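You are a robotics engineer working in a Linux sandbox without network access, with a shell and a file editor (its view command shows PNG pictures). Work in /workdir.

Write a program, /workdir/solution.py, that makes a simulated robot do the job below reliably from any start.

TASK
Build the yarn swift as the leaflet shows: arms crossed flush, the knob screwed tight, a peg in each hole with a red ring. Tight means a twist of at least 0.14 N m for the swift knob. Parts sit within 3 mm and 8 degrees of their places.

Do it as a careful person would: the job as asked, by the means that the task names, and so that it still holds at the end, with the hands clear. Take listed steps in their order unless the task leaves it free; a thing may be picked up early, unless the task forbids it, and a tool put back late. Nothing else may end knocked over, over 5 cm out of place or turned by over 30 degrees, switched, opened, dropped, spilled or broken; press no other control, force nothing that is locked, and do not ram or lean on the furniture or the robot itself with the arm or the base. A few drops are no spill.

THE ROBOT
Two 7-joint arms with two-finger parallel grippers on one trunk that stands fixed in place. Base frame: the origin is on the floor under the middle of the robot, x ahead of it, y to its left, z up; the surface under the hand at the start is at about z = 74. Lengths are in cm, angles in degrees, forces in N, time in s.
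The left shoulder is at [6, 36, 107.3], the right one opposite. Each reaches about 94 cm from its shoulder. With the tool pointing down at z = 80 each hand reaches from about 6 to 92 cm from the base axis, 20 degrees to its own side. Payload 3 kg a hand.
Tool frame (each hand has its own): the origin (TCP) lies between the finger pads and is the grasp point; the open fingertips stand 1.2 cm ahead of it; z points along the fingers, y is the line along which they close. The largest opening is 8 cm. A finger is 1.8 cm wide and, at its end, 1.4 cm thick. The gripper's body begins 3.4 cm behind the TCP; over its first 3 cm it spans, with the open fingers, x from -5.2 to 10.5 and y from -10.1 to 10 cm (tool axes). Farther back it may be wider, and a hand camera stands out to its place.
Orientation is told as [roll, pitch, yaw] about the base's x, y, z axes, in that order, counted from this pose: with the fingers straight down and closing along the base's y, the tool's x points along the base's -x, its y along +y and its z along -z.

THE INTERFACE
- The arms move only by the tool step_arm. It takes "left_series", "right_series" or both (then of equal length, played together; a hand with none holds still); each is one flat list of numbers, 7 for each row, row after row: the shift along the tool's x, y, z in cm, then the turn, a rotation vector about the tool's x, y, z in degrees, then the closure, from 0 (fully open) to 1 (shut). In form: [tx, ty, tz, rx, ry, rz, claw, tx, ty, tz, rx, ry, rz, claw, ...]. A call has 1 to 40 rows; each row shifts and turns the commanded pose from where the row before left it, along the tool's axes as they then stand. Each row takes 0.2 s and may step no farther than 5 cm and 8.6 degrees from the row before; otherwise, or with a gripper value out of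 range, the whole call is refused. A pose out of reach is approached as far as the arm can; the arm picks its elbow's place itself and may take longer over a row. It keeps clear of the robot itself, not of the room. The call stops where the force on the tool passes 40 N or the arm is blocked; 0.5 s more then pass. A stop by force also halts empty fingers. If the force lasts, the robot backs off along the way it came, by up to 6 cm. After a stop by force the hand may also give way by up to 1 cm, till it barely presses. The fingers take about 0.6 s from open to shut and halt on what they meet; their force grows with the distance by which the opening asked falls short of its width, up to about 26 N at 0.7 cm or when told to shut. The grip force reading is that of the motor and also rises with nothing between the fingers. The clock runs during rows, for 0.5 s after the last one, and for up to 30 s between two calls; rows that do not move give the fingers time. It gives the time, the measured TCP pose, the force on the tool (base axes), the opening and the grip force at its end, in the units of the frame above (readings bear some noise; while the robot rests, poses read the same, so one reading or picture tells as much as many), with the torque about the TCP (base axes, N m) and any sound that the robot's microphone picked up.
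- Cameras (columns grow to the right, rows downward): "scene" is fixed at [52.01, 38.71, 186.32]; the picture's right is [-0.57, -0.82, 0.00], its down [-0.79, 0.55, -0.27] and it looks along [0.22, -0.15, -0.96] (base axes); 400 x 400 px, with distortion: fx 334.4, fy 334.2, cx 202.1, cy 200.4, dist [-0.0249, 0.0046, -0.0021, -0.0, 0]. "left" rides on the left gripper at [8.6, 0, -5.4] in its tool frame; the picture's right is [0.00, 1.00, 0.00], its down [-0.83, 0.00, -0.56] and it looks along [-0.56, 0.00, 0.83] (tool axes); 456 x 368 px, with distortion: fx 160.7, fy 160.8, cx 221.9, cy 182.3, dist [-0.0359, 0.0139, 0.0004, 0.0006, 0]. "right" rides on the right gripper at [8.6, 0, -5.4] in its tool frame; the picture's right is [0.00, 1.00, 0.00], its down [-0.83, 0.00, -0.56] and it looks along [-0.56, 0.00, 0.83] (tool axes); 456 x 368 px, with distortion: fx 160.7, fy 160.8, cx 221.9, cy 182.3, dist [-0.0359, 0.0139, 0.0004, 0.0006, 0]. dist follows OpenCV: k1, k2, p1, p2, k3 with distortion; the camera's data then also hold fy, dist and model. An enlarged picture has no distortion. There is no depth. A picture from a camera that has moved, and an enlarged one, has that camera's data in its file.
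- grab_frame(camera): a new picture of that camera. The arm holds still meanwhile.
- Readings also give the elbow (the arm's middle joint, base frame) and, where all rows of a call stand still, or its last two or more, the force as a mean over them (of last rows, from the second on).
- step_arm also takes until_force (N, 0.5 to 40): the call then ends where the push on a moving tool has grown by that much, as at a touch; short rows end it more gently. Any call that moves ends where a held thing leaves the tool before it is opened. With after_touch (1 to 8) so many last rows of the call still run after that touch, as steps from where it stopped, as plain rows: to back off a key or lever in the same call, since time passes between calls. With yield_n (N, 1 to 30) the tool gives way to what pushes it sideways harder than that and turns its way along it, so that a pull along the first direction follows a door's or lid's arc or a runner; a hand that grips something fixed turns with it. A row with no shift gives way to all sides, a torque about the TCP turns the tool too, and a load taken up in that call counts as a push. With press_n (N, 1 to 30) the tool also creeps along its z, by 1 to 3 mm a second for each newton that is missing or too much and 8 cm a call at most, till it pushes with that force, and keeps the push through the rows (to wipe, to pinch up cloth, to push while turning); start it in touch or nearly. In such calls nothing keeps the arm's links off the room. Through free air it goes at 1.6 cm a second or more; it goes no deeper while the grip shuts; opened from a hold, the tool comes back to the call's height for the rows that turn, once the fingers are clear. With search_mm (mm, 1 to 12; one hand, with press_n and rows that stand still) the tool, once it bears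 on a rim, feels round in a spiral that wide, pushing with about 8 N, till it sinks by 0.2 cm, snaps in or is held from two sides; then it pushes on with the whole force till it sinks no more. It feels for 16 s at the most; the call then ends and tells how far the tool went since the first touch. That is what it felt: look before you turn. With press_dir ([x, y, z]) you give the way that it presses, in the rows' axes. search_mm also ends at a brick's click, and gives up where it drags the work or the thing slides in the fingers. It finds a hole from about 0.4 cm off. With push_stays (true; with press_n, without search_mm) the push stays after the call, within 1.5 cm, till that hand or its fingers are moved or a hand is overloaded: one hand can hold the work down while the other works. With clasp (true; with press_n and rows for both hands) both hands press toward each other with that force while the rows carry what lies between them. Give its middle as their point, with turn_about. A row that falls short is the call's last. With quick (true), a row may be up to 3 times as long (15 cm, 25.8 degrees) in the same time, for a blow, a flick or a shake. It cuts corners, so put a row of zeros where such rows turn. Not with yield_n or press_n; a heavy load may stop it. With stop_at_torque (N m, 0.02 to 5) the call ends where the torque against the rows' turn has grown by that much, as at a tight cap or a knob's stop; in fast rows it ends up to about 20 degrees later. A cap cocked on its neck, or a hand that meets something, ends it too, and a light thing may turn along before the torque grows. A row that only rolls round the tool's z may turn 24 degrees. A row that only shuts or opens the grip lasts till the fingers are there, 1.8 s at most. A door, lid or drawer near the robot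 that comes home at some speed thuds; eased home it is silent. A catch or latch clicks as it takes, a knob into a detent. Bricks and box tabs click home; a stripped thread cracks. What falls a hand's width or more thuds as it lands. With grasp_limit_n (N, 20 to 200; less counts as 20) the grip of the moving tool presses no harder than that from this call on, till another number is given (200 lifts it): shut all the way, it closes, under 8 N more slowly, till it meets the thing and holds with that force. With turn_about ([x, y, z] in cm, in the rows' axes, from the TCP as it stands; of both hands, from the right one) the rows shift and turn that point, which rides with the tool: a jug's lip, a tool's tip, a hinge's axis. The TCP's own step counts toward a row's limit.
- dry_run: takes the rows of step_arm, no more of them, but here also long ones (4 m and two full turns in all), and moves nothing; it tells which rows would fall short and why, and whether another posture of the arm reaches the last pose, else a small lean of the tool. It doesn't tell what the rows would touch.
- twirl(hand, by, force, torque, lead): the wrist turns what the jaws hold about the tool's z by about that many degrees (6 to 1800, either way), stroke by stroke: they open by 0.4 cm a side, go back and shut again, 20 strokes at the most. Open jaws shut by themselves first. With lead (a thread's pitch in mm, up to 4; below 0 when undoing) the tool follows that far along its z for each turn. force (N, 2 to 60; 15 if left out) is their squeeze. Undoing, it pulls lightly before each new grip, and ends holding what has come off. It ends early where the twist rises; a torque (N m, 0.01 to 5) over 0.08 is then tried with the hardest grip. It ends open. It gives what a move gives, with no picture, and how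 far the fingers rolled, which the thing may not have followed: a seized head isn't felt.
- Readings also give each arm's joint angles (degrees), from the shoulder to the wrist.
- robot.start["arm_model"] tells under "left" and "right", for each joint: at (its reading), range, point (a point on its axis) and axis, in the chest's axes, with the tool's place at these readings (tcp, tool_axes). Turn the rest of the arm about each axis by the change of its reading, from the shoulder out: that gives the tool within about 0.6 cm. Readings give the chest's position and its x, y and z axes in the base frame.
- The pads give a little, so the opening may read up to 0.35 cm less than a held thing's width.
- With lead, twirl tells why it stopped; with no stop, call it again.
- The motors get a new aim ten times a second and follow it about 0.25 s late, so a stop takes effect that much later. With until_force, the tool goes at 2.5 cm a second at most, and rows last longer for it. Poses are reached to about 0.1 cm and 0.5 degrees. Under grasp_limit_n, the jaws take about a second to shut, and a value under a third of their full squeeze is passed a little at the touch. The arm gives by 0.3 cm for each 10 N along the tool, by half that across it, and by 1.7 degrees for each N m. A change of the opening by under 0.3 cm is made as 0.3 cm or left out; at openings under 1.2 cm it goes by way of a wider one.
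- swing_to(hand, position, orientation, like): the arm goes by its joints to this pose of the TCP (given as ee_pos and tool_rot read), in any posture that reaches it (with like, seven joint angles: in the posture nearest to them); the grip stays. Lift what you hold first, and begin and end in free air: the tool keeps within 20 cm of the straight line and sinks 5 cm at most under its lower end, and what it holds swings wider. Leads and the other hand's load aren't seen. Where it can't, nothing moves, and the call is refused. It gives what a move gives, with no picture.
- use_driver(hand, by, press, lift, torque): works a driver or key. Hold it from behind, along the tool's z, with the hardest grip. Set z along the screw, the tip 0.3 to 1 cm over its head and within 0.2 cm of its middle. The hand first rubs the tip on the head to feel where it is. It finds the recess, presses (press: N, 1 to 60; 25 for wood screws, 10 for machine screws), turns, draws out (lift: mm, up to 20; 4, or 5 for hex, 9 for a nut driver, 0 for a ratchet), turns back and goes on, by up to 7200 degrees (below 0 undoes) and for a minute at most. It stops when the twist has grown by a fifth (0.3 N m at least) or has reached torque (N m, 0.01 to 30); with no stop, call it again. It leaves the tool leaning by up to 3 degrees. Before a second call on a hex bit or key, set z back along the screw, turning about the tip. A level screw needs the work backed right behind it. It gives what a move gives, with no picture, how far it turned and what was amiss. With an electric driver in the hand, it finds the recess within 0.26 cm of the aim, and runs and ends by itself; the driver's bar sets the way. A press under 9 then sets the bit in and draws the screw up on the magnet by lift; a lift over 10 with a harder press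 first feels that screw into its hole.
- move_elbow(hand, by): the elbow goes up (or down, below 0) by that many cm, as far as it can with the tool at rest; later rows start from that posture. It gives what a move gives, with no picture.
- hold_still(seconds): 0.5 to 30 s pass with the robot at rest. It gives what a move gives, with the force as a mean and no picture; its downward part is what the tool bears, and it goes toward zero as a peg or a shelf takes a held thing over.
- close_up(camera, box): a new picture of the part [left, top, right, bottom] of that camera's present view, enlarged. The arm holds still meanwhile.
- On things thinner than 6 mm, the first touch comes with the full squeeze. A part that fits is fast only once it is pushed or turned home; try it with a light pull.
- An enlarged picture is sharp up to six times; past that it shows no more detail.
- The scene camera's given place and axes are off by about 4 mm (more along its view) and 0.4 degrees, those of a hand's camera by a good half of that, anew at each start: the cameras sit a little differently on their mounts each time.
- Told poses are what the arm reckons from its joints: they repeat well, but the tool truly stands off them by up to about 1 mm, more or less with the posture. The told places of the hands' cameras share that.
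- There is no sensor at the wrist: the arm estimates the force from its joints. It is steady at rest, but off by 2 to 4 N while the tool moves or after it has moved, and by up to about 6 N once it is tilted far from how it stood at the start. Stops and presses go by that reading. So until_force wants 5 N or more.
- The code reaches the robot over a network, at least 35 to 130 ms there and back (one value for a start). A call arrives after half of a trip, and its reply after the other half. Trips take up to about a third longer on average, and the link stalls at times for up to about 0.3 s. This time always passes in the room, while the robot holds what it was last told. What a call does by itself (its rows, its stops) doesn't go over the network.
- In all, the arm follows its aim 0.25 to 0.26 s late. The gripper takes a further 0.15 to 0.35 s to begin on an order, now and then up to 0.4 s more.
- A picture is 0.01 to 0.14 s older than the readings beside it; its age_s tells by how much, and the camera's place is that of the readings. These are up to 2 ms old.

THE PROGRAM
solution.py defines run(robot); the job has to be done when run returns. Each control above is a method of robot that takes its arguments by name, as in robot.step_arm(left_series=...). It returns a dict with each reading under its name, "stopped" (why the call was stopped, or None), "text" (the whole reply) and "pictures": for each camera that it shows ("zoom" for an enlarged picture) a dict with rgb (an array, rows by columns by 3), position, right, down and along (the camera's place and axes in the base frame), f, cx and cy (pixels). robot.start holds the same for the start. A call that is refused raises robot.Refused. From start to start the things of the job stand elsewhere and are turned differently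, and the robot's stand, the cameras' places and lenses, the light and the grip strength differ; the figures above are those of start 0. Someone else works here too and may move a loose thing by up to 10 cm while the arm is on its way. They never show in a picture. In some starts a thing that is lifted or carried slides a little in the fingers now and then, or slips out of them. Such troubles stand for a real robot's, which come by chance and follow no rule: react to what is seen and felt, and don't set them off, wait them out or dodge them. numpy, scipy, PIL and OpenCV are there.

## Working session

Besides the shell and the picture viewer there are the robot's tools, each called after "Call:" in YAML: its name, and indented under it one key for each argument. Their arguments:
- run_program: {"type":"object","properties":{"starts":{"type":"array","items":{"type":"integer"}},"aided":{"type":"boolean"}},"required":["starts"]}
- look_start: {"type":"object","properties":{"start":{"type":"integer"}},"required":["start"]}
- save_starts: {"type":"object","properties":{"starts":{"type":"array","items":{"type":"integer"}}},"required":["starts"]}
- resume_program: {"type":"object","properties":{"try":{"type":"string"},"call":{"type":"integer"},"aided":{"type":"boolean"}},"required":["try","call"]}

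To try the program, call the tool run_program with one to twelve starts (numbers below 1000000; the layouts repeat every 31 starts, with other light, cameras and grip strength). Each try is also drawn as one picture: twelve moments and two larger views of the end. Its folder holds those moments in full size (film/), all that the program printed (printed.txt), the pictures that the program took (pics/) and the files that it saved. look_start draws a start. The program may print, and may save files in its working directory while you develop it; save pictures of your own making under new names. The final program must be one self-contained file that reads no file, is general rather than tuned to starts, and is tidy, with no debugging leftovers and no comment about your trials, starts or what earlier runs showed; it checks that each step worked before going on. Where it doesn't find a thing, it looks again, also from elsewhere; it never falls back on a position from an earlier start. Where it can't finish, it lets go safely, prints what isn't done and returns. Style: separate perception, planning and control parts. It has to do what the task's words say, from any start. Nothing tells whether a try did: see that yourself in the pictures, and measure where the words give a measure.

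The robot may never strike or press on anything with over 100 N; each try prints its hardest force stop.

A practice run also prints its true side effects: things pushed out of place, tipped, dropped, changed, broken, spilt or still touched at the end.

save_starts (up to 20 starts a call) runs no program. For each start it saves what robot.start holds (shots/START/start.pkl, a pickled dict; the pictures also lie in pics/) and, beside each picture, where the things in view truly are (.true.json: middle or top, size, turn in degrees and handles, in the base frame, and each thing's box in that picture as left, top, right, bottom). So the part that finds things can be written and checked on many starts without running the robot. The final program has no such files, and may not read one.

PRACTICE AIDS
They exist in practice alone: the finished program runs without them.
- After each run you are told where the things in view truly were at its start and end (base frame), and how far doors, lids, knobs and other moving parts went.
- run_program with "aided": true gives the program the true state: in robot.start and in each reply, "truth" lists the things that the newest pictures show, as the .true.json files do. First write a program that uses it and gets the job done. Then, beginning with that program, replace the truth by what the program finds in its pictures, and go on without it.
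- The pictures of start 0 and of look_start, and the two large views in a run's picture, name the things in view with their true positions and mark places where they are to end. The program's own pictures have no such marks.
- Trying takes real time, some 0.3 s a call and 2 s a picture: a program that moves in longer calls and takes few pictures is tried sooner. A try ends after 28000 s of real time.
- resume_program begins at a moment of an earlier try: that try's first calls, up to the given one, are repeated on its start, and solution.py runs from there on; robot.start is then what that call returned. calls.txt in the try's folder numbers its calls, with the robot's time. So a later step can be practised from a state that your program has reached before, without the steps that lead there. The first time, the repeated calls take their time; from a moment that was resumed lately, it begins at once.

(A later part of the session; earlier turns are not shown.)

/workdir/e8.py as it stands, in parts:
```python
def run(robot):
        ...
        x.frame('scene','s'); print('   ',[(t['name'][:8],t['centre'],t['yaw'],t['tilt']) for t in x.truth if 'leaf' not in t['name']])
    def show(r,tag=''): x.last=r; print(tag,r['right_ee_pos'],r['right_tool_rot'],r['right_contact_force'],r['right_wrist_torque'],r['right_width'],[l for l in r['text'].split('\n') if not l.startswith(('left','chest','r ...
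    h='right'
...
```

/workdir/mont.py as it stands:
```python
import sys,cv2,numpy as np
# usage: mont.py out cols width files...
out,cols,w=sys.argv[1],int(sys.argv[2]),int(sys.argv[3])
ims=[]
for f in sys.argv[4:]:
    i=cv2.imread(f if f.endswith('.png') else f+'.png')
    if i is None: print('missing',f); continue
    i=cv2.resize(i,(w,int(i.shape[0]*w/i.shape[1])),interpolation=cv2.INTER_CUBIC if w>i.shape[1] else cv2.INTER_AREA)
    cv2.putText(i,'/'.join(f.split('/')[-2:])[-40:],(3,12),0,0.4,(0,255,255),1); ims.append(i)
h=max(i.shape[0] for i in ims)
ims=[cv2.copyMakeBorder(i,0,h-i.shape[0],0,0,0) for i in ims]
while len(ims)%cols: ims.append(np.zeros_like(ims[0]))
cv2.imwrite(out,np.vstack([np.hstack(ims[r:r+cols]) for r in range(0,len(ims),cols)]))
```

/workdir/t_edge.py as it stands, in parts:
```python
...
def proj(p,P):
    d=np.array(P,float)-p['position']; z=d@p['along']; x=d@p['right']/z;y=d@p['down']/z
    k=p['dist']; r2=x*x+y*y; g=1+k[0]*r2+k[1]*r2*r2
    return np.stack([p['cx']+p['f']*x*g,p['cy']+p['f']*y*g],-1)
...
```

Call:
run_program:
  starts: [3,34]
  aided: true

```text
start 3: the program ran to its end; ended at 145 s after 173 calls; force stops 0; side effects: none; picture: runs/015_start3/film.png
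truly, at the start (base frame, cm): swift foot middle [76.6, 20.9, 78.2], turned 26.0 degrees; bearing ring middle [72.4, -4.3, 74.5], turned -37.0 degrees; lower swift arm middle [77.1, 38.8, 75.0], turned -4.0 degrees; upper swift arm middle [81.2, 59.4, 75.0], turned -141.0 degrees; skein peg middle [81.0, -11.0, 79.9], turned -90.0 degrees; skein peg middle [81.0, -16.0, 79.9], turned -90.0 degrees; skein peg middle [81.0, -21.0, 79.9], turned -90.0 degrees; skein peg middle [81.0, -26.0, 79.9], turned -90.0 degrees; swift knob middle [71.0, -15.8, 75.3], turned 123.0 degrees
truly, at the end (base frame, cm): swift foot middle [76.6, 20.9, 78.2], turned 26.0 degrees; bearing ring middle [72.4, -4.3, 74.5], turned -37.0 degrees; lower swift arm middle [77.1, 38.8, 75.0], turned -4.0 degrees; upper swift arm middle [81.2, 59.4, 75.0], turned -141.0 degrees; skein peg middle [81.0, -11.0, 79.9], turned -90.0 degrees; skein peg middle [81.0, -16.0, 79.9], turned -90.0 degrees; skein peg middle [81.0, -21.0, 79.9], turned -90.0 degrees; skein peg middle [81.0, -26.0, 79.9], turned -90.0 degrees; swift knob middle [71.0, -15.8, 75.3], turned 123.0 degrees; leaflet middle [102.4, 11.1, 87.3], turned -87.0 degrees

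start 34: the program ran to its end; ended at 153 s after 173 calls; force stops 0; side effects: none; picture: runs/015_start34/film.png
truly, at the start (base frame, cm): swift foot middle [76.6, 20.9, 78.2], turned 26.0 degrees; bearing ring middle [72.4, -4.3, 74.5], turned -37.0 degrees; lower swift arm middle [77.1, 38.8, 75.0], turned -4.0 degrees; upper swift arm middle [81.2, 59.4, 75.0], turned -141.0 degrees; skein peg middle [81.0, -11.0, 79.9], turned -90.0 degrees; skein peg middle [81.0, -16.0, 79.9], turned -90.0 degrees; skein peg middle [81.0, -21.0, 79.9], turned -90.0 degrees; skein peg middle [81.0, -26.0, 79.9], turned -90.0 degrees; swift knob middle [71.0, -15.8, 75.3], turned 123.0 degrees
truly, at the end (base frame, cm): swift foot middle [67.6, 21.7, 78.2], turned 28.0 degrees; bearing ring middle [72.4, -4.3, 74.5], turned -37.0 degrees; lower swift arm middle [77.1, 38.8, 75.0], turned -4.0 degrees; upper swift arm middle [81.2, 59.4, 75.0], turned -141.0 degrees; skein peg middle [81.0, -11.0, 79.9], turned -90.0 degrees; skein peg middle [81.0, -16.0, 79.9], turned -90.0 degrees; skein peg middle [81.0, -21.0, 79.9], turned -90.0 degrees; skein peg middle [81.0, -26.0, 79.9], turned -90.0 degrees; swift knob middle [71.0, -15.8, 75.3], turned 123.0 degrees; leaflet middle [102.4, 11.1, 87.3], turned -87.0 degrees
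```

```bash
cd /workdir; python mont.py /tmp/m1.png 7 260 runs/015_start34/left_foot?_full.png runs/015_start3/left_foot?_z0.png runs/015_start3/left_foot?_z1.png; python - <<'EOF'
import pickle,glob
for f in sorted(glob.glob('runs/015_start34/left_foot?_z0.pkl')):
    p=pickle.load(open(f,'rb')); print(f,p['state']['time_s'],p['state']['left_ee_pos'],[t['centre'] for t in p['state'].get('truth',[]) if 'foot' in t['name']])
EOF
```

```text
runs/015_start34/left_foot0_z0.pkl 6.6 [76.53, 20.86, 89.97] [[67.6, 21.7, 78.2]]
runs/015_start34/left_foot1_z0.pkl 9.6 [76.57, 20.91, 100.01] [[67.6, 21.7, 78.2]]
runs/015_start34/left_foot2_z0.pkl 14.2 [76.6, 20.86, 99.99] [[67.6, 21.7, 78.2]]
runs/015_start34/left_foot3_z0.pkl 17.2 [76.59, 20.86, 90.02] [[67.6, 21.7, 78.2]]
runs/015_start34/left_foot4_z0.pkl 21.4 [76.61, 20.95, 90.02] [[67.6, 21.7, 78.2]]
runs/015_start34/left_foot5_z0.pkl 27.4 [76.6, 20.85, 90.0] [[67.6, 21.7, 78.2]]
runs/015_start34/left_foot6_z0.pkl 30.5 [76.59, 20.94, 90.0] [[67.6, 21.7, 78.2]]
```

View /tmp/m1.png

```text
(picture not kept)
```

```bash
mkdir -p /workdir/src && cd /workdir && cat > src/00_base.py <<'EOF'
"""Builds the yarn swift: ring, lower arm, upper arm, knob, then four pegs.

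The file has four parts: geometry, perception, planning and control, with the
job itself at the end.  Lengths are in cm, angles in degrees, forces in N.
"""
import itertools
from collections import namedtuple

import cv2
import numpy as np
from scipy.optimize import least_squares
from scipy.spatial.transform import Rotation

# =============================================================================
# Geometry
# =============================================================================

HANDS = ("left", "right")
TOOL_DOWN = np.diag([-1.0, 1.0, -1.0])
UP = np.array([0.0, 0.0, 1.0])


def frame(position=(0, 0, 0), rotation=np.eye(3)):
    """A rigid placement as a 4 x 4 matrix."""
    result = np.eye(4)
    result[:3, :3] = rotation
    result[:3, 3] = position
    return result


def turn(x=0.0, y=0.0, z=0.0):
    """The rotation by these angles about the x, then the y, then the z axis."""
    return Rotation.from_euler("xyz", [x, y, z], degrees=True).as_matrix()


def nudge(change):
    """The placement for a shift and a rotation vector, six numbers in all."""
    return frame(change[:3], Rotation.from_rotvec(np.radians(change[3:])).as_matrix())


def inverse(pose):
    return frame(-pose[:3, :3].T @ pose[:3, 3], pose[:3, :3].T)


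def carry(pose, points):
    """Points given in the frame of `pose`, in the frame that holds `pose`."""
    return np.asarray(points, float) @ pose[:3, :3].T + pose[:3, 3]


def shifted(pose, shift):
    return frame(pose[:3, 3] + shift, pose[:3, :3])


def level(position, yaw=0.0):
    return frame(position, turn(z=yaw))


def tool_pose(position, yaw, tilt=0.0):
    """A hand that points down; with a tilt above 0 its fingers lean along the yaw."""
    return frame(position, turn(0.0, -tilt, yaw) @ TOOL_DOWN)


def heading(yaw):
    return np.array([np.cos(np.radians(yaw)), np.sin(np.radians(yaw)), 0.0])


def azimuth(vector):
    return np.degrees(np.arctan2(vector[1], vector[0]))


def yaw_of(pose):
    """The turn about the vertical, for parts and for hands that point down."""
    return azimuth(pose[:3, 1]) - 90.0


def lean_of(pose):
    """The angle between a part's z axis and the vertical."""
    return np.degrees(np.arccos(np.clip(pose[2, 2], -1.0, 1.0)))


def wrapped(angle, period=360.0):
    return (angle + period / 2) % period - period / 2


def gap(a, b):
    """The level distance between two points."""
    return float(np.hypot(a[0] - b[0], a[1] - b[1]))
EOF
cat > src/11_fit.py <<'EOF'


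# =============================================================================
# Perception: pictures, outlines of the parts, and fitting one to the other
# =============================================================================

OPPONENT = np.array([[0.40, 0.45, 0.15], [1.0, -1.0, 0.0], [0.4, 0.4, -0.8]], np.float32)


def pierced(eye, points, boxes):
    """Which sight lines from `eye` to the points pass through one of the boxes."""
    rays = points - eye
    rays = np.where(np.abs(rays) < 1e-9, 1e-9, rays)[..., None, :]
    a, b = (boxes[:, 0] - eye) / rays, (boxes[:, 1] - eye) / rays
    enter, leave = np.minimum(a, b).max(-1), np.maximum(a, b).min(-1)
    return ((enter < leave) & (enter < 1.0) & (leave > 0.0)).any(-1)


class View:
    """A picture with its camera and with the boxes that are known to hide things in it."""

    def __init__(self, picture, camera, tool=None, screens=()):
        self.rgb = np.asarray(picture["rgb"], np.float32)
        self.colour = cv2.GaussianBlur(self.rgb @ OPPONENT.T, (0, 0), 0.7)
        self.size = np.array(self.rgb.shape[1::-1])
        self.focal = np.array([picture["f"], picture.get("fy", picture["f"])])
        self.centre = np.array([picture["cx"], picture["cy"]])
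        self.lens = np.array(picture.get("dist", np.zeros(5)), float)
        self.camera, self.tool, self.screens = camera, tool, list(screens)

    @property
    def eye(self):
        return self.camera[:3, 3]

    def project(self, points, camera=None):
        local = carry(inverse(self.camera if camera is None else camera), points)
        depth = np.maximum(local[..., 2], 1e-3)
        x, y = np.clip(local[..., 0] / depth, -3, 3), np.clip(local[..., 1] / depth, -3, 3)
        k1, k2, p1, p2, k3 = self.lens
        r2 = x * x + y * y
        gain = 1 + r2 * (k1 + r2 * (k2 + r2 * k3))
        bent = np.stack([x * gain + 2 * p1 * x * y + p2 * (r2 + 2 * x * x),
                         y * gain + 2 * p2 * x * y + p1 * (r2 + 2 * y * y)], -1)
        return bent * self.focal + self.centre

    def sees(self, points, border=3.0):
        pixels = self.project(points)
        seen = ((pixels > border) & (pixels < self.size - 1 - border)).all(-1)
        for pose, boxes in self.screens:
            back = inverse(pose)
            seen &= ~pierced(carry(back, self.eye), carry(back, points), boxes)
        return seen

    @staticmethod
    def sample(image, pixels):
        """Bilinear samples of an image at an array of pixels."""
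        flat = pixels.reshape(-1, 2).astype(np.float32)
        rows = -(-len(flat) // 1000)
        grid = np.resize(flat, (rows, 1000, 2))
        values = cv2.remap(image, grid, None, cv2.INTER_LINEAR, borderMode=cv2.BORDER_REPLICATE)
        return values.reshape((rows * 1000,) + image.shape[2:])[:len(flat)].reshape(
            pixels.shape[:-1] + image.shape[2:])


def circle(radius, centre, spacing):
    """Points and tangents round a level circle."""
    count = int(np.clip(2 * np.pi * radius / spacing, 24, 96))
    angles = np.arange(count) * 2 * np.pi / count
    outward = np.stack([np.cos(angles), np.sin(angles), 0 * angles], -1)
    return np.asarray(centre) + radius * outward, np.cross(UP, outward)


def line(start, end, spacing):
    """Points and tangents along a straight edge."""
    start, end = np.asarray(start, float), np.asarray(end, float)
    length = np.linalg.norm(end - start)
    count = max(int(round(length / spacing)), 1)
    shares = (np.arange(count)[:, None] + 0.5) / count
    return start + shares * (end - start), np.tile((end - start) / length, (count, 1))


def joined(pieces):
    return np.vstack([p[0] for p in pieces]), np.vstack([p[1] for p in pieces])


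class Turned:
    """A round part, given by its profile (radius, height) from the bottom to the top.

    `creases` are the corners of the profile that show as lines on the part, and
    `marks` are further circles on faces that look up.
    """

    def __init__(self, profile, creases=(), marks=(), spacing=0.15):
        self.profile = np.array(profile, float)
        self.creases, self.marks, self.spacing = creases, marks, spacing

    def radius_at(self, heights):
        radii, levels = self.profile.T
        return np.interp(heights, levels + 1e-6 * np.arange(len(levels)), radii, left=0, right=0)

    def outline(self, eye):
        steps = np.diff(self.profile, axis=0)
        normals = np.stack([steps[:, 1], -steps[:, 0]], -1) / np.hypot(*steps.T)[:, None]
        pieces = [circle(r, (0, 0, z), self.spacing) for r, z in self.marks if eye[2] > z]
        for (r, z), (dr, dz), (nr, nz) in zip(self.profile, steps, normals):
            cosine = (r - nz * (eye[2] - z) / nr) / np.hypot(*eye[:2]) if nr > 1e-6 else 2.0
            if abs(cosine) < 1:
                for side in (-1, 1):
                    out = heading(azimuth(eye) + side * np.degrees(np.arccos(cosine)))
                    pieces.append(line(r * out + z * UP, (r + dr) * out + (z + dz) * UP, self.spacing))
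        for index in range(1, len(self.profile) - 1):
            r, z = self.profile[index]
            points, tangents = circle(r, (0, 0, z), self.spacing)
            outward = np.cross(tangents, UP)
            below, above = (((nr * outward + nz * UP) * (eye - points)).sum(-1) > 0
                            for nr, nz in normals[index - 1:index + 1])
            shown = (below != above) | (below & above & (index in self.creases))
            pieces.append((points[shown], tangents[shown]))
        points, tangents = joined(pieces)
        rays = (eye - points) / np.linalg.norm(eye - points, axis=-1, keepdims=True)
        walk = points[:, None] + np.geomspace(0.06, 9.0, 28)[:, None] * rays[:, None]
        covered = (np.hypot(walk[..., 0], walk[..., 1]) < self.radius_at(walk[..., 2]) - 0.02).any(-1)
        return points[~covered], tangents[~covered]


Edges = namedtuple("Edges", "view points pixels normals offsets weights")
Match = namedtuple("Match", "pose support count edges")


def trace_edges(view, shape, pose, reach):
    """The strongest steps of colour across a shape's outline, up to `reach` cm beside it."""
    points, tangents = shape.outline(carry(inverse(pose), view.eye))
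    seen = view.sees(carry(pose, points))
    points, tangents = points[seen], tangents[seen]
    if len(points) < 6:
        return None
    placed = carry(pose, points)
    pixels = view.project(placed)
    along = view.project(carry(pose, points + 0.01 * tangents)) - pixels
    along /= np.maximum(np.linalg.norm(along, axis=-1, keepdims=True), 1e-9)
    normals = along[:, ::-1] * [-1, 1]
    scale = view.focal[0] / np.median(np.linalg.norm(placed - view.eye, axis=-1))
    span = int(np.clip(reach * scale, 5, 70)) + 2
    across = pixels[:, None] + np.arange(-span, span + 1)[:, None] * normals[:, None]
    strip = np.mean([view.sample(view.colour, across + k * along[:, None]) for k in (-1.5, 0, 1.5)], 0)
    slope = np.linalg.norm(strip[:, 2:] - strip[:, :-2], axis=-1)
    before, here, after = slope[:, :-2], slope[:, 1:-1], slope[:, 2:]
    grain = np.clip(np.percentile(slope, 25), 0.8, 3.0)
    peaks = np.where((here >= before) & (here > after), here, 0.0)
    best = np.argsort(-peaks, axis=1)[:, :6]
    fine = 0.5 * (before - after) / np.minimum(before - 2 * here + after, -1e-6)
    height = np.take_along_axis(peaks, best, 1)
    offsets = best - (span - 2) + np.clip(np.take_along_axis(fine, best, 1), -0.5, 0.5)
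    clear = height ** 4 / (height ** 4 + (3.5 * grain) ** 4)
    weights = clear * (0.5 + 0.5 * height / np.maximum(height[:, :1], 1e-6))
    return Edges(view, points, pixels, normals, offsets, weights)


def edge_slopes(edges, pose, spread):
    """How far each point moves across the outline for each change in `spread`."""
    columns = []
    for change in np.diag(spread)[spread > 0]:
        moved = edges.view.project(carry(pose @ nudge(0.01 * change), edges.points))
        columns.append(100 * ((moved - edges.pixels) * edges.normals).sum(-1))
    return np.stack(columns, -1)


def best_change(slopes, offsets, weights, start, guesses):
    """The change, in units of the spread, that lays most of the outline on edges."""
    def agreement(changes, width):
        misses = offsets - (changes @ slopes.T)[..., None]
        return weights * np.exp(-0.5 * (misses / width) ** 2)

    freedom = slopes.shape[1]
    changes = np.zeros((1, freedom))
    width = 2.0
    if guesses:
        changes = np.vstack([changes, np.random.default_rng(0).uniform(-1, 1, (guesses, freedom))])
        width = max(np.sqrt((slopes ** 2).sum(-1).mean()) / 6, 1.5)
        changes = changes[np.argsort(-agreement(changes, width).max(-1).sum(-1))[:24]]
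    for width in np.geomspace(width, 0.8, 8):
        votes = agreement(changes, width)
        trust = votes.max(-1) / width ** 2
        aims = offsets[np.arange(len(offsets)), votes.argmax(-1)]
        normal = np.einsum("hn,ni,nj->hij", trust, slopes, slopes) + 4 * np.eye(freedom)
        changes = np.linalg.solve(normal, ((trust * aims) @ slopes - 4 * start)[..., None])[..., 0]
    merit = agreement(changes, 1.0).max(-1).sum(-1) - 2 * ((changes + start) ** 2).sum(-1)
    return changes[np.argmax(merit)]


def fit_outline(views, shape, pose, spread):
    """Moves a shape from `pose` till its outline lies on the edges in the views.

    `spread` tells how far it may be off along and about its own axes.  The
    support of the match is the share of the outline that found an edge.
    """
    spread = np.array(spread, float)
    free = spread > 0
    gone = np.zeros(free.sum())
    for share, guesses in ((1.0, 500), (0.4, 200), (0.1, 0), (0.1, 0), (0.0, 0)):
        reach = share * (1.3 * spread[:3].max() + 0.1 * spread[3:].max())
        found = [e for e in (trace_edges(v, shape, pose, reach) for v in views) if e]
        if not found:
            return Match(pose, 0.0, 0, [])
        offsets, weights = np.vstack([e.offsets for e in found]), np.vstack([e.weights for e in found])
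        if share:
            scale = share if guesses else 1.0
            slopes = np.vstack([edge_slopes(e, pose, spread * scale) for e in found])
            step = best_change(slopes, offsets, weights, gone * scale, guesses) * scale
            change = np.zeros(6)
            change[free] = step * spread[free]
            pose, gone = pose @ nudge(change), gone + step
    hits = ((np.abs(offsets) < 1.5) & (weights > 0.4)).any(-1)
    return Match(pose, float(hits.mean()), len(hits), found)
EOF
cat > dev.py <<'EOF'
import glob,pickle,os,sys
def load_src(upto=None):
    g={}
    for f in sorted(glob.glob('/workdir/src/[0-9]*.py')):
        if upto and os.path.basename(f)>upto: break
        exec(compile(open(f).read(),f,'exec'),g)
    return g
globals().update({k:v for k,v in load_src().items() if not k.startswith('__')})
np.set_printoptions(precision=3,suppress=True,linewidth=170)
def told_camera(p):
    R=np.stack([p['right'],p['down'],p['along']],1); u,_,v=np.linalg.svd(R); return frame(p['position'],u@v)
_R=np.array([[0,1,0],[-0.8268,0,-0.5624],[-0.5624,0,0.8268]]).T; _u,_,_v=np.linalg.svd(_R)
NOM={'left':frame((8.56,0,-5.357),_u@_v),'right':frame((8.575,0,-5.448),_u@_v)}
def loadview(f,hand,corr=np.zeros(6),screens=True,held=None):
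    p=pickle.load(open(f if f.endswith('.pkl') else f+'.pkl','rb'))
    tool=told_camera(p)@inverse(NOM[hand]); w=p['state'][hand+'_width']
    sc=[]
    if screens and 'hand_boxes' in globals(): sc=[(tool,hand_screens(w))]
    v=View(p,tool@NOM[hand]@nudge(np.array(corr,float)),tool,sc); v.name=f; v.state=p['state']; v.hand=hand
    return v
def draw(view,edges=None,shape=None,pose=None,scale=2,txt=''):
    im=cv2.resize(view.rgb[:,:,::-1].astype(np.uint8),None,fx=scale,fy=scale,interpolation=cv2.INTER_CUBIC)
    def dot(q,c): cv2.circle(im,(int(round((q[0]+0.5)*scale-0.5)),int(round((q[1]+0.5)*scale-0.5))),1,c,-1)
    if shape is not None:
        P,_=shape.outline(carry(inverse(pose),view.eye))
        for q in view.project(carry(pose,P)): dot(q,(255,255,0))
    if edges is not None:
        hit=((np.abs(edges.offsets)<1.5)&(edges.weights>0.4)).any(-1)
        for q,h in zip(edges.pixels,hit): dot(q,(0,255,0) if h else (255,0,255))
    cv2.putText(im,txt or getattr(view,'name','')[-34:],(3,14),0,0.5,(0,255,255),1)
    return im
def sheet(ims,cols,out,w=None):
    if w: ims=[cv2.resize(i,(w,int(i.shape[0]*w/i.shape[1])),interpolation=cv2.INTER_AREA) for i in ims]
    h=max(i.shape[0] for i in ims); W=max(i.shape[1] for i in ims)
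    ims=[cv2.copyMakeBorder(i,0,h-i.shape[0],0,W-i.shape[1],0) for i in ims]
    while len(ims)%cols: ims.append(np.zeros_like(ims[0]))
    cv2.imwrite(out,np.vstack([np.hstack(ims[r:r+cols]) for r in range(0,len(ims),cols)]))
EOF
cat > t1.py <<'EOF'
from dev import *
import time
FOOT=Turned([(0,0),(8,0),(8,1.2),(7.7,1.6),(3.2,2.0),(2.2,3.0),(2.2,4.0),(0.4,4.0),(0.4,7.0),(0.4,8.25),(0.28,8.4),(0,8.4)],creases=(6,7,8,10),spacing=0.2)
ims=[]
for f in ['runs/015_start3/left_foot0_z0','runs/015_start3/left_foot0_z1','runs/004_start3/a1','runs/004_start3/a2']:
    v=loadview(f,'left'); t=time.time()
    m=fit_outline([v],FOOT,level((76.6,20.9,74)),[.6,.6,.4,0,0,0]); print(m.pose[:3,3],m.support,m.count,time.time()-t)
    ims.append(draw(v,m.edges[0]))
sheet(ims,2,'/tmp/m1.png')
EOF
python t1.py
```

```text
[76.188 20.913 74.036] 0.7378277153558053 267 0.06674599647521973
[76.217 20.918 73.963] 0.7570093457943925 214 0.05012702941894531
[76.24  20.963 73.879] 0.5682656826568265 271 0.054793596267700195
[76.316 20.942 73.854] 0.6353591160220995 181 0.0477142333984375
```

View /tmp/m1.png

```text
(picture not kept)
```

```bash
cd /workdir && cat > bundle.py <<'EOF'
from dev import *
from scipy.spatial import cKDTree
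def bundle(items,params,build,iters=(8,5,3,2,1.5),prior=None,verbose=True):
    """items: list of views; params: dict name->value; build(params,view)->(shape,pose,camera)"""
    names=list(params); x=np.array([params[n] for n in names],float); x0=x.copy()
    pr=np.array([(prior or {}).get(n,1.0) for n in names])
    for tol in iters:
        obs=[]
        for v in items:
            s,T,C=build(dict(zip(names,x)),v); v.camera=C
            e=trace_edges(v,s,T,0.4)
            if e is None: obs.append(None); continue
            sc=e.weights*np.exp(-0.5*(e.offsets/tol)**2); k=sc.argmax(1); i=np.arange(len(k))
            ok=(sc[i,k]>0.25)
            obs.append((e.pixels+e.offsets[i,k][:,None]*e.normals)[ok])
        def res(x,each=False):
            out=[]
            for v,o in zip(items,obs):
                if o is None or len(o)==0: continue
                s,T,C=build(dict(zip(names,x)),v); v.camera=C
                P,t=s.outline(carry(inverse(T),v.eye)); u=v.project(carry(T,P)); d=v.project(carry(T,P+0.01*t))-u
                d/=np.linalg.norm(d,axis=1,keepdims=True)+1e-12
                _,j=cKDTree(u).query(o); r=o-u[j]
                out.append(r[:,0]*d[j,1]-r[:,1]*d[j,0])
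            if each: return out
            return np.concatenate(out+[(x-x0)/pr])
        # plain Gauss-Newton with fixed steps
        for it in range(3):
            r=res(x); J=[]
            for i in range(len(x)):
                h=np.zeros(len(x)); h[i]=0.002; 
                a=res(x+h); dd=(a-r)/0.002; dd[np.abs(a-r)>0.5]=0; J.append(dd)
            J=np.array(J).T; w=1/(1+(r/(tol/2.5))**2); w[-len(x):]=1
            x=x-np.linalg.solve(J.T@(J*w[:,None]),J.T@(w*r))
    r=res(x,True)
    if verbose:
        print({n:round(float(v),3) for n,v in zip(names,x)})
        print('rms',[round(float(np.sqrt(np.mean(np.minimum(a**2,4)))),2) for a in r])
    return dict(zip(names,x))
EOF
cat > t2.py <<'EOF'
from bundle import *
def foot(p): return Turned([(0,0),(p['r0'],0),(p['r1'],p['z1']),(p['r2'],p['z2']),(3.4,p['z2']+0.0),(p['rh'],3.0),(p['rh'],4.0),(p['rs'],4.0),(p['rs'],p['zt']),(p['rs2'],p['zt']+.01),(p['rs2'],p['zc']),(p['rt'],p['ztop']),(0,p['ztop'])],creases=(6,7,8,11),spacing=0.2)
V=[loadview(f,'left') for f in sorted(glob.glob('runs/015_start3/left_foot[0-5]_z?.pkl'))+['runs/004_start3/a1','runs/004_start3/a4']]
V+=[loadview(f,'right') for f in sorted(glob.glob('runs/015_start3/right_foot*_z?.pkl'))]
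P=dict(r0=8,r1=8,z1=1.3,r2=7.6,z2=1.8,rh=2.2,rs=.4,rs2=.4,zt=7.2,zc=8.25,rt=.3,ztop=8.4,lx=76.6,ly=20.9,rx=76.6,ry=20.9)
for h in 'lr':
    for i in range(6): P['%sc%d'%(h,i)]=0
# initial mount from single fits
for h in ('left','right'):
    d=[]
    for v in V:
        if v.hand==h:
            m=fit_outline([v],foot(P),level((76.6,20.9,74)),[.6,.6,.4,0,0,0]); d.append(v.camera[:3,:3].T@(np.array([76.6,20.9,74])-m.pose[:3,3]))
    d=np.median(d,0); print(h,d)
    for i in range(3): P['%sc%d'%(h[0],i)]=d[i]
def build(p,v):
    h=v.hand[0]
    return foot(p),level((p[h+'x'],p[h+'y'],74)),v.tool@NOM[v.hand]@nudge(np.array([p['%sc%d'%(h,i)] for i in range(6)]))
P=bundle(V,P,build)
pickle.dump(P,open('cal3.pkl','wb'))
for v in V:
    s,T,C=build(P,v); v.camera=C; m=fit_outline([v],s,T,[.3,.3,.3,0,0,0]); print(v.name[-22:],m.pose[:3,3]-T[:3,3],round(m.support,2),m.count)
EOF
time python t2.py
```

```text
left [-0.088  0.31   0.237]
right [-0.046 -0.171  0.201]
{'r0': 7.876, 'r1': 7.958, 'z1': 1.578, 'r2': 7.765, 'z2': 1.785, 'rh': 2.203, 'rs': 0.391, 'rs2': 0.4, 'zt': 7.279, 'zc': 8.265, 'rt': 0.298, 'ztop': 8.43, 'lx': 76.59, 'ly': 20.816, 'rx': 76.683, 'ry': 20.968, 'lc0': -0.045, 'lc1': 0.257, 'lc2': 0.142, 'lc3': -0.256, 'lc4': -0.208, 'lc5': 0.113, 'rc0': -0.025, 'rc1': -0.123, 'rc2': 0.113, 'rc3': -0.076, 'rc4': -0.079, 'rc5': 0.201}
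rms [0.28, 0.41, 0.33, 0.38, 0.33, 0.25, 0.35, 0.53, 0.28, 0.53, 0.38, 0.86, 0.63, 0.56, 0.67, 0.47, 0.65, 0.52, 0.59, 0.37, 0.65, 0.43]
art3/left_foot0_z0.pkl [ 0.003 -0.009 -0.012] 0.95 272
art3/left_foot0_z1.pkl [-0.003 -0.005  0.012] 0.98 217
art3/left_foot1_z0.pkl [-0.013  0.002 -0.011] 0.97 276
art3/left_foot1_z1.pkl [-0.011  0.01   0.011] 0.98 234
art3/left_foot2_z0.pkl [-0.008 -0.005 -0.036] 0.96 275
art3/left_foot2_z1.pkl [-0.002 -0.012 -0.023] 0.98 232
art3/left_foot3_z0.pkl [ 0.005 -0.002 -0.026] 0.98 271
art3/left_foot3_z1.pkl [ 0.008  0.006 -0.003] 0.96 215
art3/left_foot4_z0.pkl [-0.003 -0.002 -0.012] 0.98 270
art3/left_foot4_z1.pkl [ 0.009 -0.002  0.021] 0.98 215
art3/left_foot5_z0.pkl [0.003 0.006 0.021] 0.98 270
art3/left_foot5_z1.pkl [ 0.002 -0.001  0.047] 0.99 216
runs/004_start3/a1 [-0.07   0.001  0.023] 0.73 287
runs/004_start3/a4 [-0.011 -0.024 -0.004] 0.97 264
t3/right_foot24_z0.pkl [-0.007 -0.002  0.001] 0.83 299
t3/right_foot24_z1.pkl [-0.022 -0.016  0.023] 0.87 222
t3/right_foot25_z0.pkl [ 0.019 -0.002 -0.016] 0.82 300
t3/right_foot25_z1.pkl [ 0.006 -0.017  0.011] 0.86 224
t3/right_foot26_z0.pkl [ 0.001 -0.     0.005] 0.86 300
t3/right_foot26_z1.pkl [ 0.005  0.012 -0.018] 0.88 223
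t3/right_foot27_z0.pkl [ 0.005  0.019 -0.009] 0.82 300
t3/right_foot27_z1.pkl [ 0.003  0.016 -0.011] 0.87 224
real	0m19.920s
user	0m21.035s
sys	0m0.349s
```

```bash
cd /workdir && cat > src/12_parts.py <<'EOF'


def hand_screens(opening):
    """The boxes of the fingers and of the gripper's body that hide things from its camera."""
    half = opening / 2
    boxes = [[(-3.0, -10.5, -9.0), (2.7, 10.5, -3.35)]]
    for near, far, wide, back, front in ((-0.1, 1.55, 1.0, -1.0, 1.3), (0.2, 2.2, 1.15, -2.0, -0.6),
                                         (0.0, 3.0, 1.25, -3.4, -1.8)):
        boxes.append([(-wide, half + near, back), (wide, half + far, front)])
        boxes.append([(-wide, -half - far, back), (wide, -half - near, front)])
    return np.array(boxes)
EOF
sed -i "s/'hand_boxes' in globals()/'hand_screens' in globals()/" dev.py
cat > t3.py <<'EOF'
from bundle import *
C=pickle.load(open('cal3.pkl','rb')); cor={h:[C['%sc%d'%(h[0],i)] for i in range(6)] for h in ('left','right')}
ims=[]
def run(files,hand,shape,P,pose,show,**k):
    V=[loadview(f,hand,cor[hand]) for f in files]
    for v in V: v.c0=v.camera
    for i,v in enumerate(V):
        for a in 'uv': P['%s%d'%(a,i)]=0
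    pri={n:0.02 for n in P if n[0] in 'uv' and n[1:].isdigit()}
    def build(p,v):
        i=V.index(v); return shape(p),pose(p,v),v.c0@nudge(np.array([p['u%d'%i],p['v%d'%i],0,0,0,0]))
    P=bundle(V,P,build,prior=pri,verbose=False,**k)
    print({n:round(float(x),3) for n,x in P.items() if n not in pri})
    for i,v in enumerate(V):
        s,T,c=build(P,v); v.camera=c; e=trace_edges(v,s,T,0.1)
        print('%.2f'%((np.abs(e.offsets)<1.5)&(e.weights>0.4)).any(-1).mean(),end=' ')
        if i in show: ims.append(draw(v,e,scale=1))
    print()
g=lambda s: sorted(glob.glob('runs/015_start3/'+s+'.pkl'))
run(g('left_foot[0-5]_z?')+['runs/004_start3/a1'],'left',lambda p:Turned([(0,0),(p['r0'],0),(p['r1'],p['z0']),(p['r1'],p['z1']),(p['r2'],p['z2']),(3.4,p['z2']+0.0),(2.2,3.0),(2.2,4.0),(.392,4.0),(.392,7.27),(.4,7.28),(.4,8.26),(.298,8.42),(0,8.42)],creases=(7,8,9,12),spacing=0.2),
  dict(r0=7.8,z0=.2,r1=7.98,z1=1.55,r2=7.76,z2=1.79,x=76.59,y=20.82,z=74),lambda p,v:level((p['x'],p['y'],p['z'])),[0,12])
run(g('right_ring*_z0'),'right',lambda p:Turned([(0,0),(p['r'],0),(p['r'],p['h']),(0,p['h'])],creases=(2,),marks=[(p['ri'],p['h'])],spacing=.1),dict(r=1.5,ri=.44,h=1,x=72.45,y=-4.25,z=74),lambda p,v:level((p['x'],p['y'],p['z'])),[0,3])
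run(g('right_knob*_z0')+['runs/004_start3/a7'],'right',lambda p:Turned([(0,0),(p['r0'],0),(p['r0'],p['z0']),(p['r1'],p['z1']),(p['r2'],p['z2']),(p['r3'],p['z3']),(p['r4'],p['z4']),(0,2.6)],spacing=.1),dict(r0=1.0,z0=.7,r1=1.6,z1=1.2,r2=1.7,z2=2.0,r3=1.4,z3=2.4,r4=.7,z4=2.55,x=71.05,y=-15.75,z=74),lambda p,v:level((p['x'],p['y'],74)),[0,1,4,5],iters=(20,12,8,5,3,2,1.5))
F=g('right_peg*_z?')
run(F,'right',lambda p:Turned([(0,1.5),(p['rc'],1.5),(p['rc'],p['zc']),(p['rs'],p['zs']),(p['rs2'],p['zs2']),(p['rh'],p['zh']),(p['rt'],p['zt']),(p['ru'],10.8),(0,10.8)],spacing=.15),dict(rc=.78,zc=1.9,rs=.65,zs=2.9,rs2=.65,zs2=9.3,rh=.85,zh=10.0,rt=.62,zt=10.65,ru=.4,x=81.05,y=-20.95,x2=81.05,y2=-25.95,z=74.5),lambda p,v:level((p['x'],p['y'],p['z']) if v.state['right_ee_pos'][1]>-23 else (p['x2'],p['y2'],p['z'])),[0,1,2,9,10,11,3,4],iters=(12,8,5,3,2,1.5))
sheet(ims,4,'/tmp/m1.png')
EOF
time python t3.py
```

```text
{'r0': 7.782, 'z0': 0.28, 'r1': 7.941, 'z1': 1.605, 'r2': 7.343, 'z2': 1.98, 'x': 76.592, 'y': 20.822, 'z': 74.025}
0.95 0.98 0.97 0.98 0.96 0.98 0.98 0.96 0.98 0.99 0.98 0.98 0.90 
{'r': 1.501, 'ri': 0.426, 'h': 0.989, 'x': 72.429, 'y': -4.287, 'z': 74.014}
0.93 0.95 0.95 0.95 
{'r0': 1.094, 'z0': 0.62, 'r1': 1.683, 'z1': 1.128, 'r2': 1.679, 'z2': 2.073, 'r3': 1.543, 'z3': 2.27, 'r4': 0.7, 'z4': 2.55, 'x': 70.948, 'y': -15.812, 'z': 74.0}
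0.91 1.00 0.99 1.00 0.99 0.90 
{'rc': 0.793, 'zc': 2.337, 'rs': 0.649, 'zs': 2.858, 'rs2': 0.66, 'zs2': 9.228, 'rh': 0.889, 'zh': 10.075, 'rt': 0.677, 'zt': 10.689, 'ru': 0.594, 'x': 81.019, 'y': -21.023, 'x2': 81.078, 'y2': -25.99, 'z': 74.404}
1.00 0.93 0.95 1.00 0.97 1.00 0.89 0.76 0.74 1.00 0.95 0.98 
real	0m29.195s
user	0m32.552s
sys	0m0.064s
```

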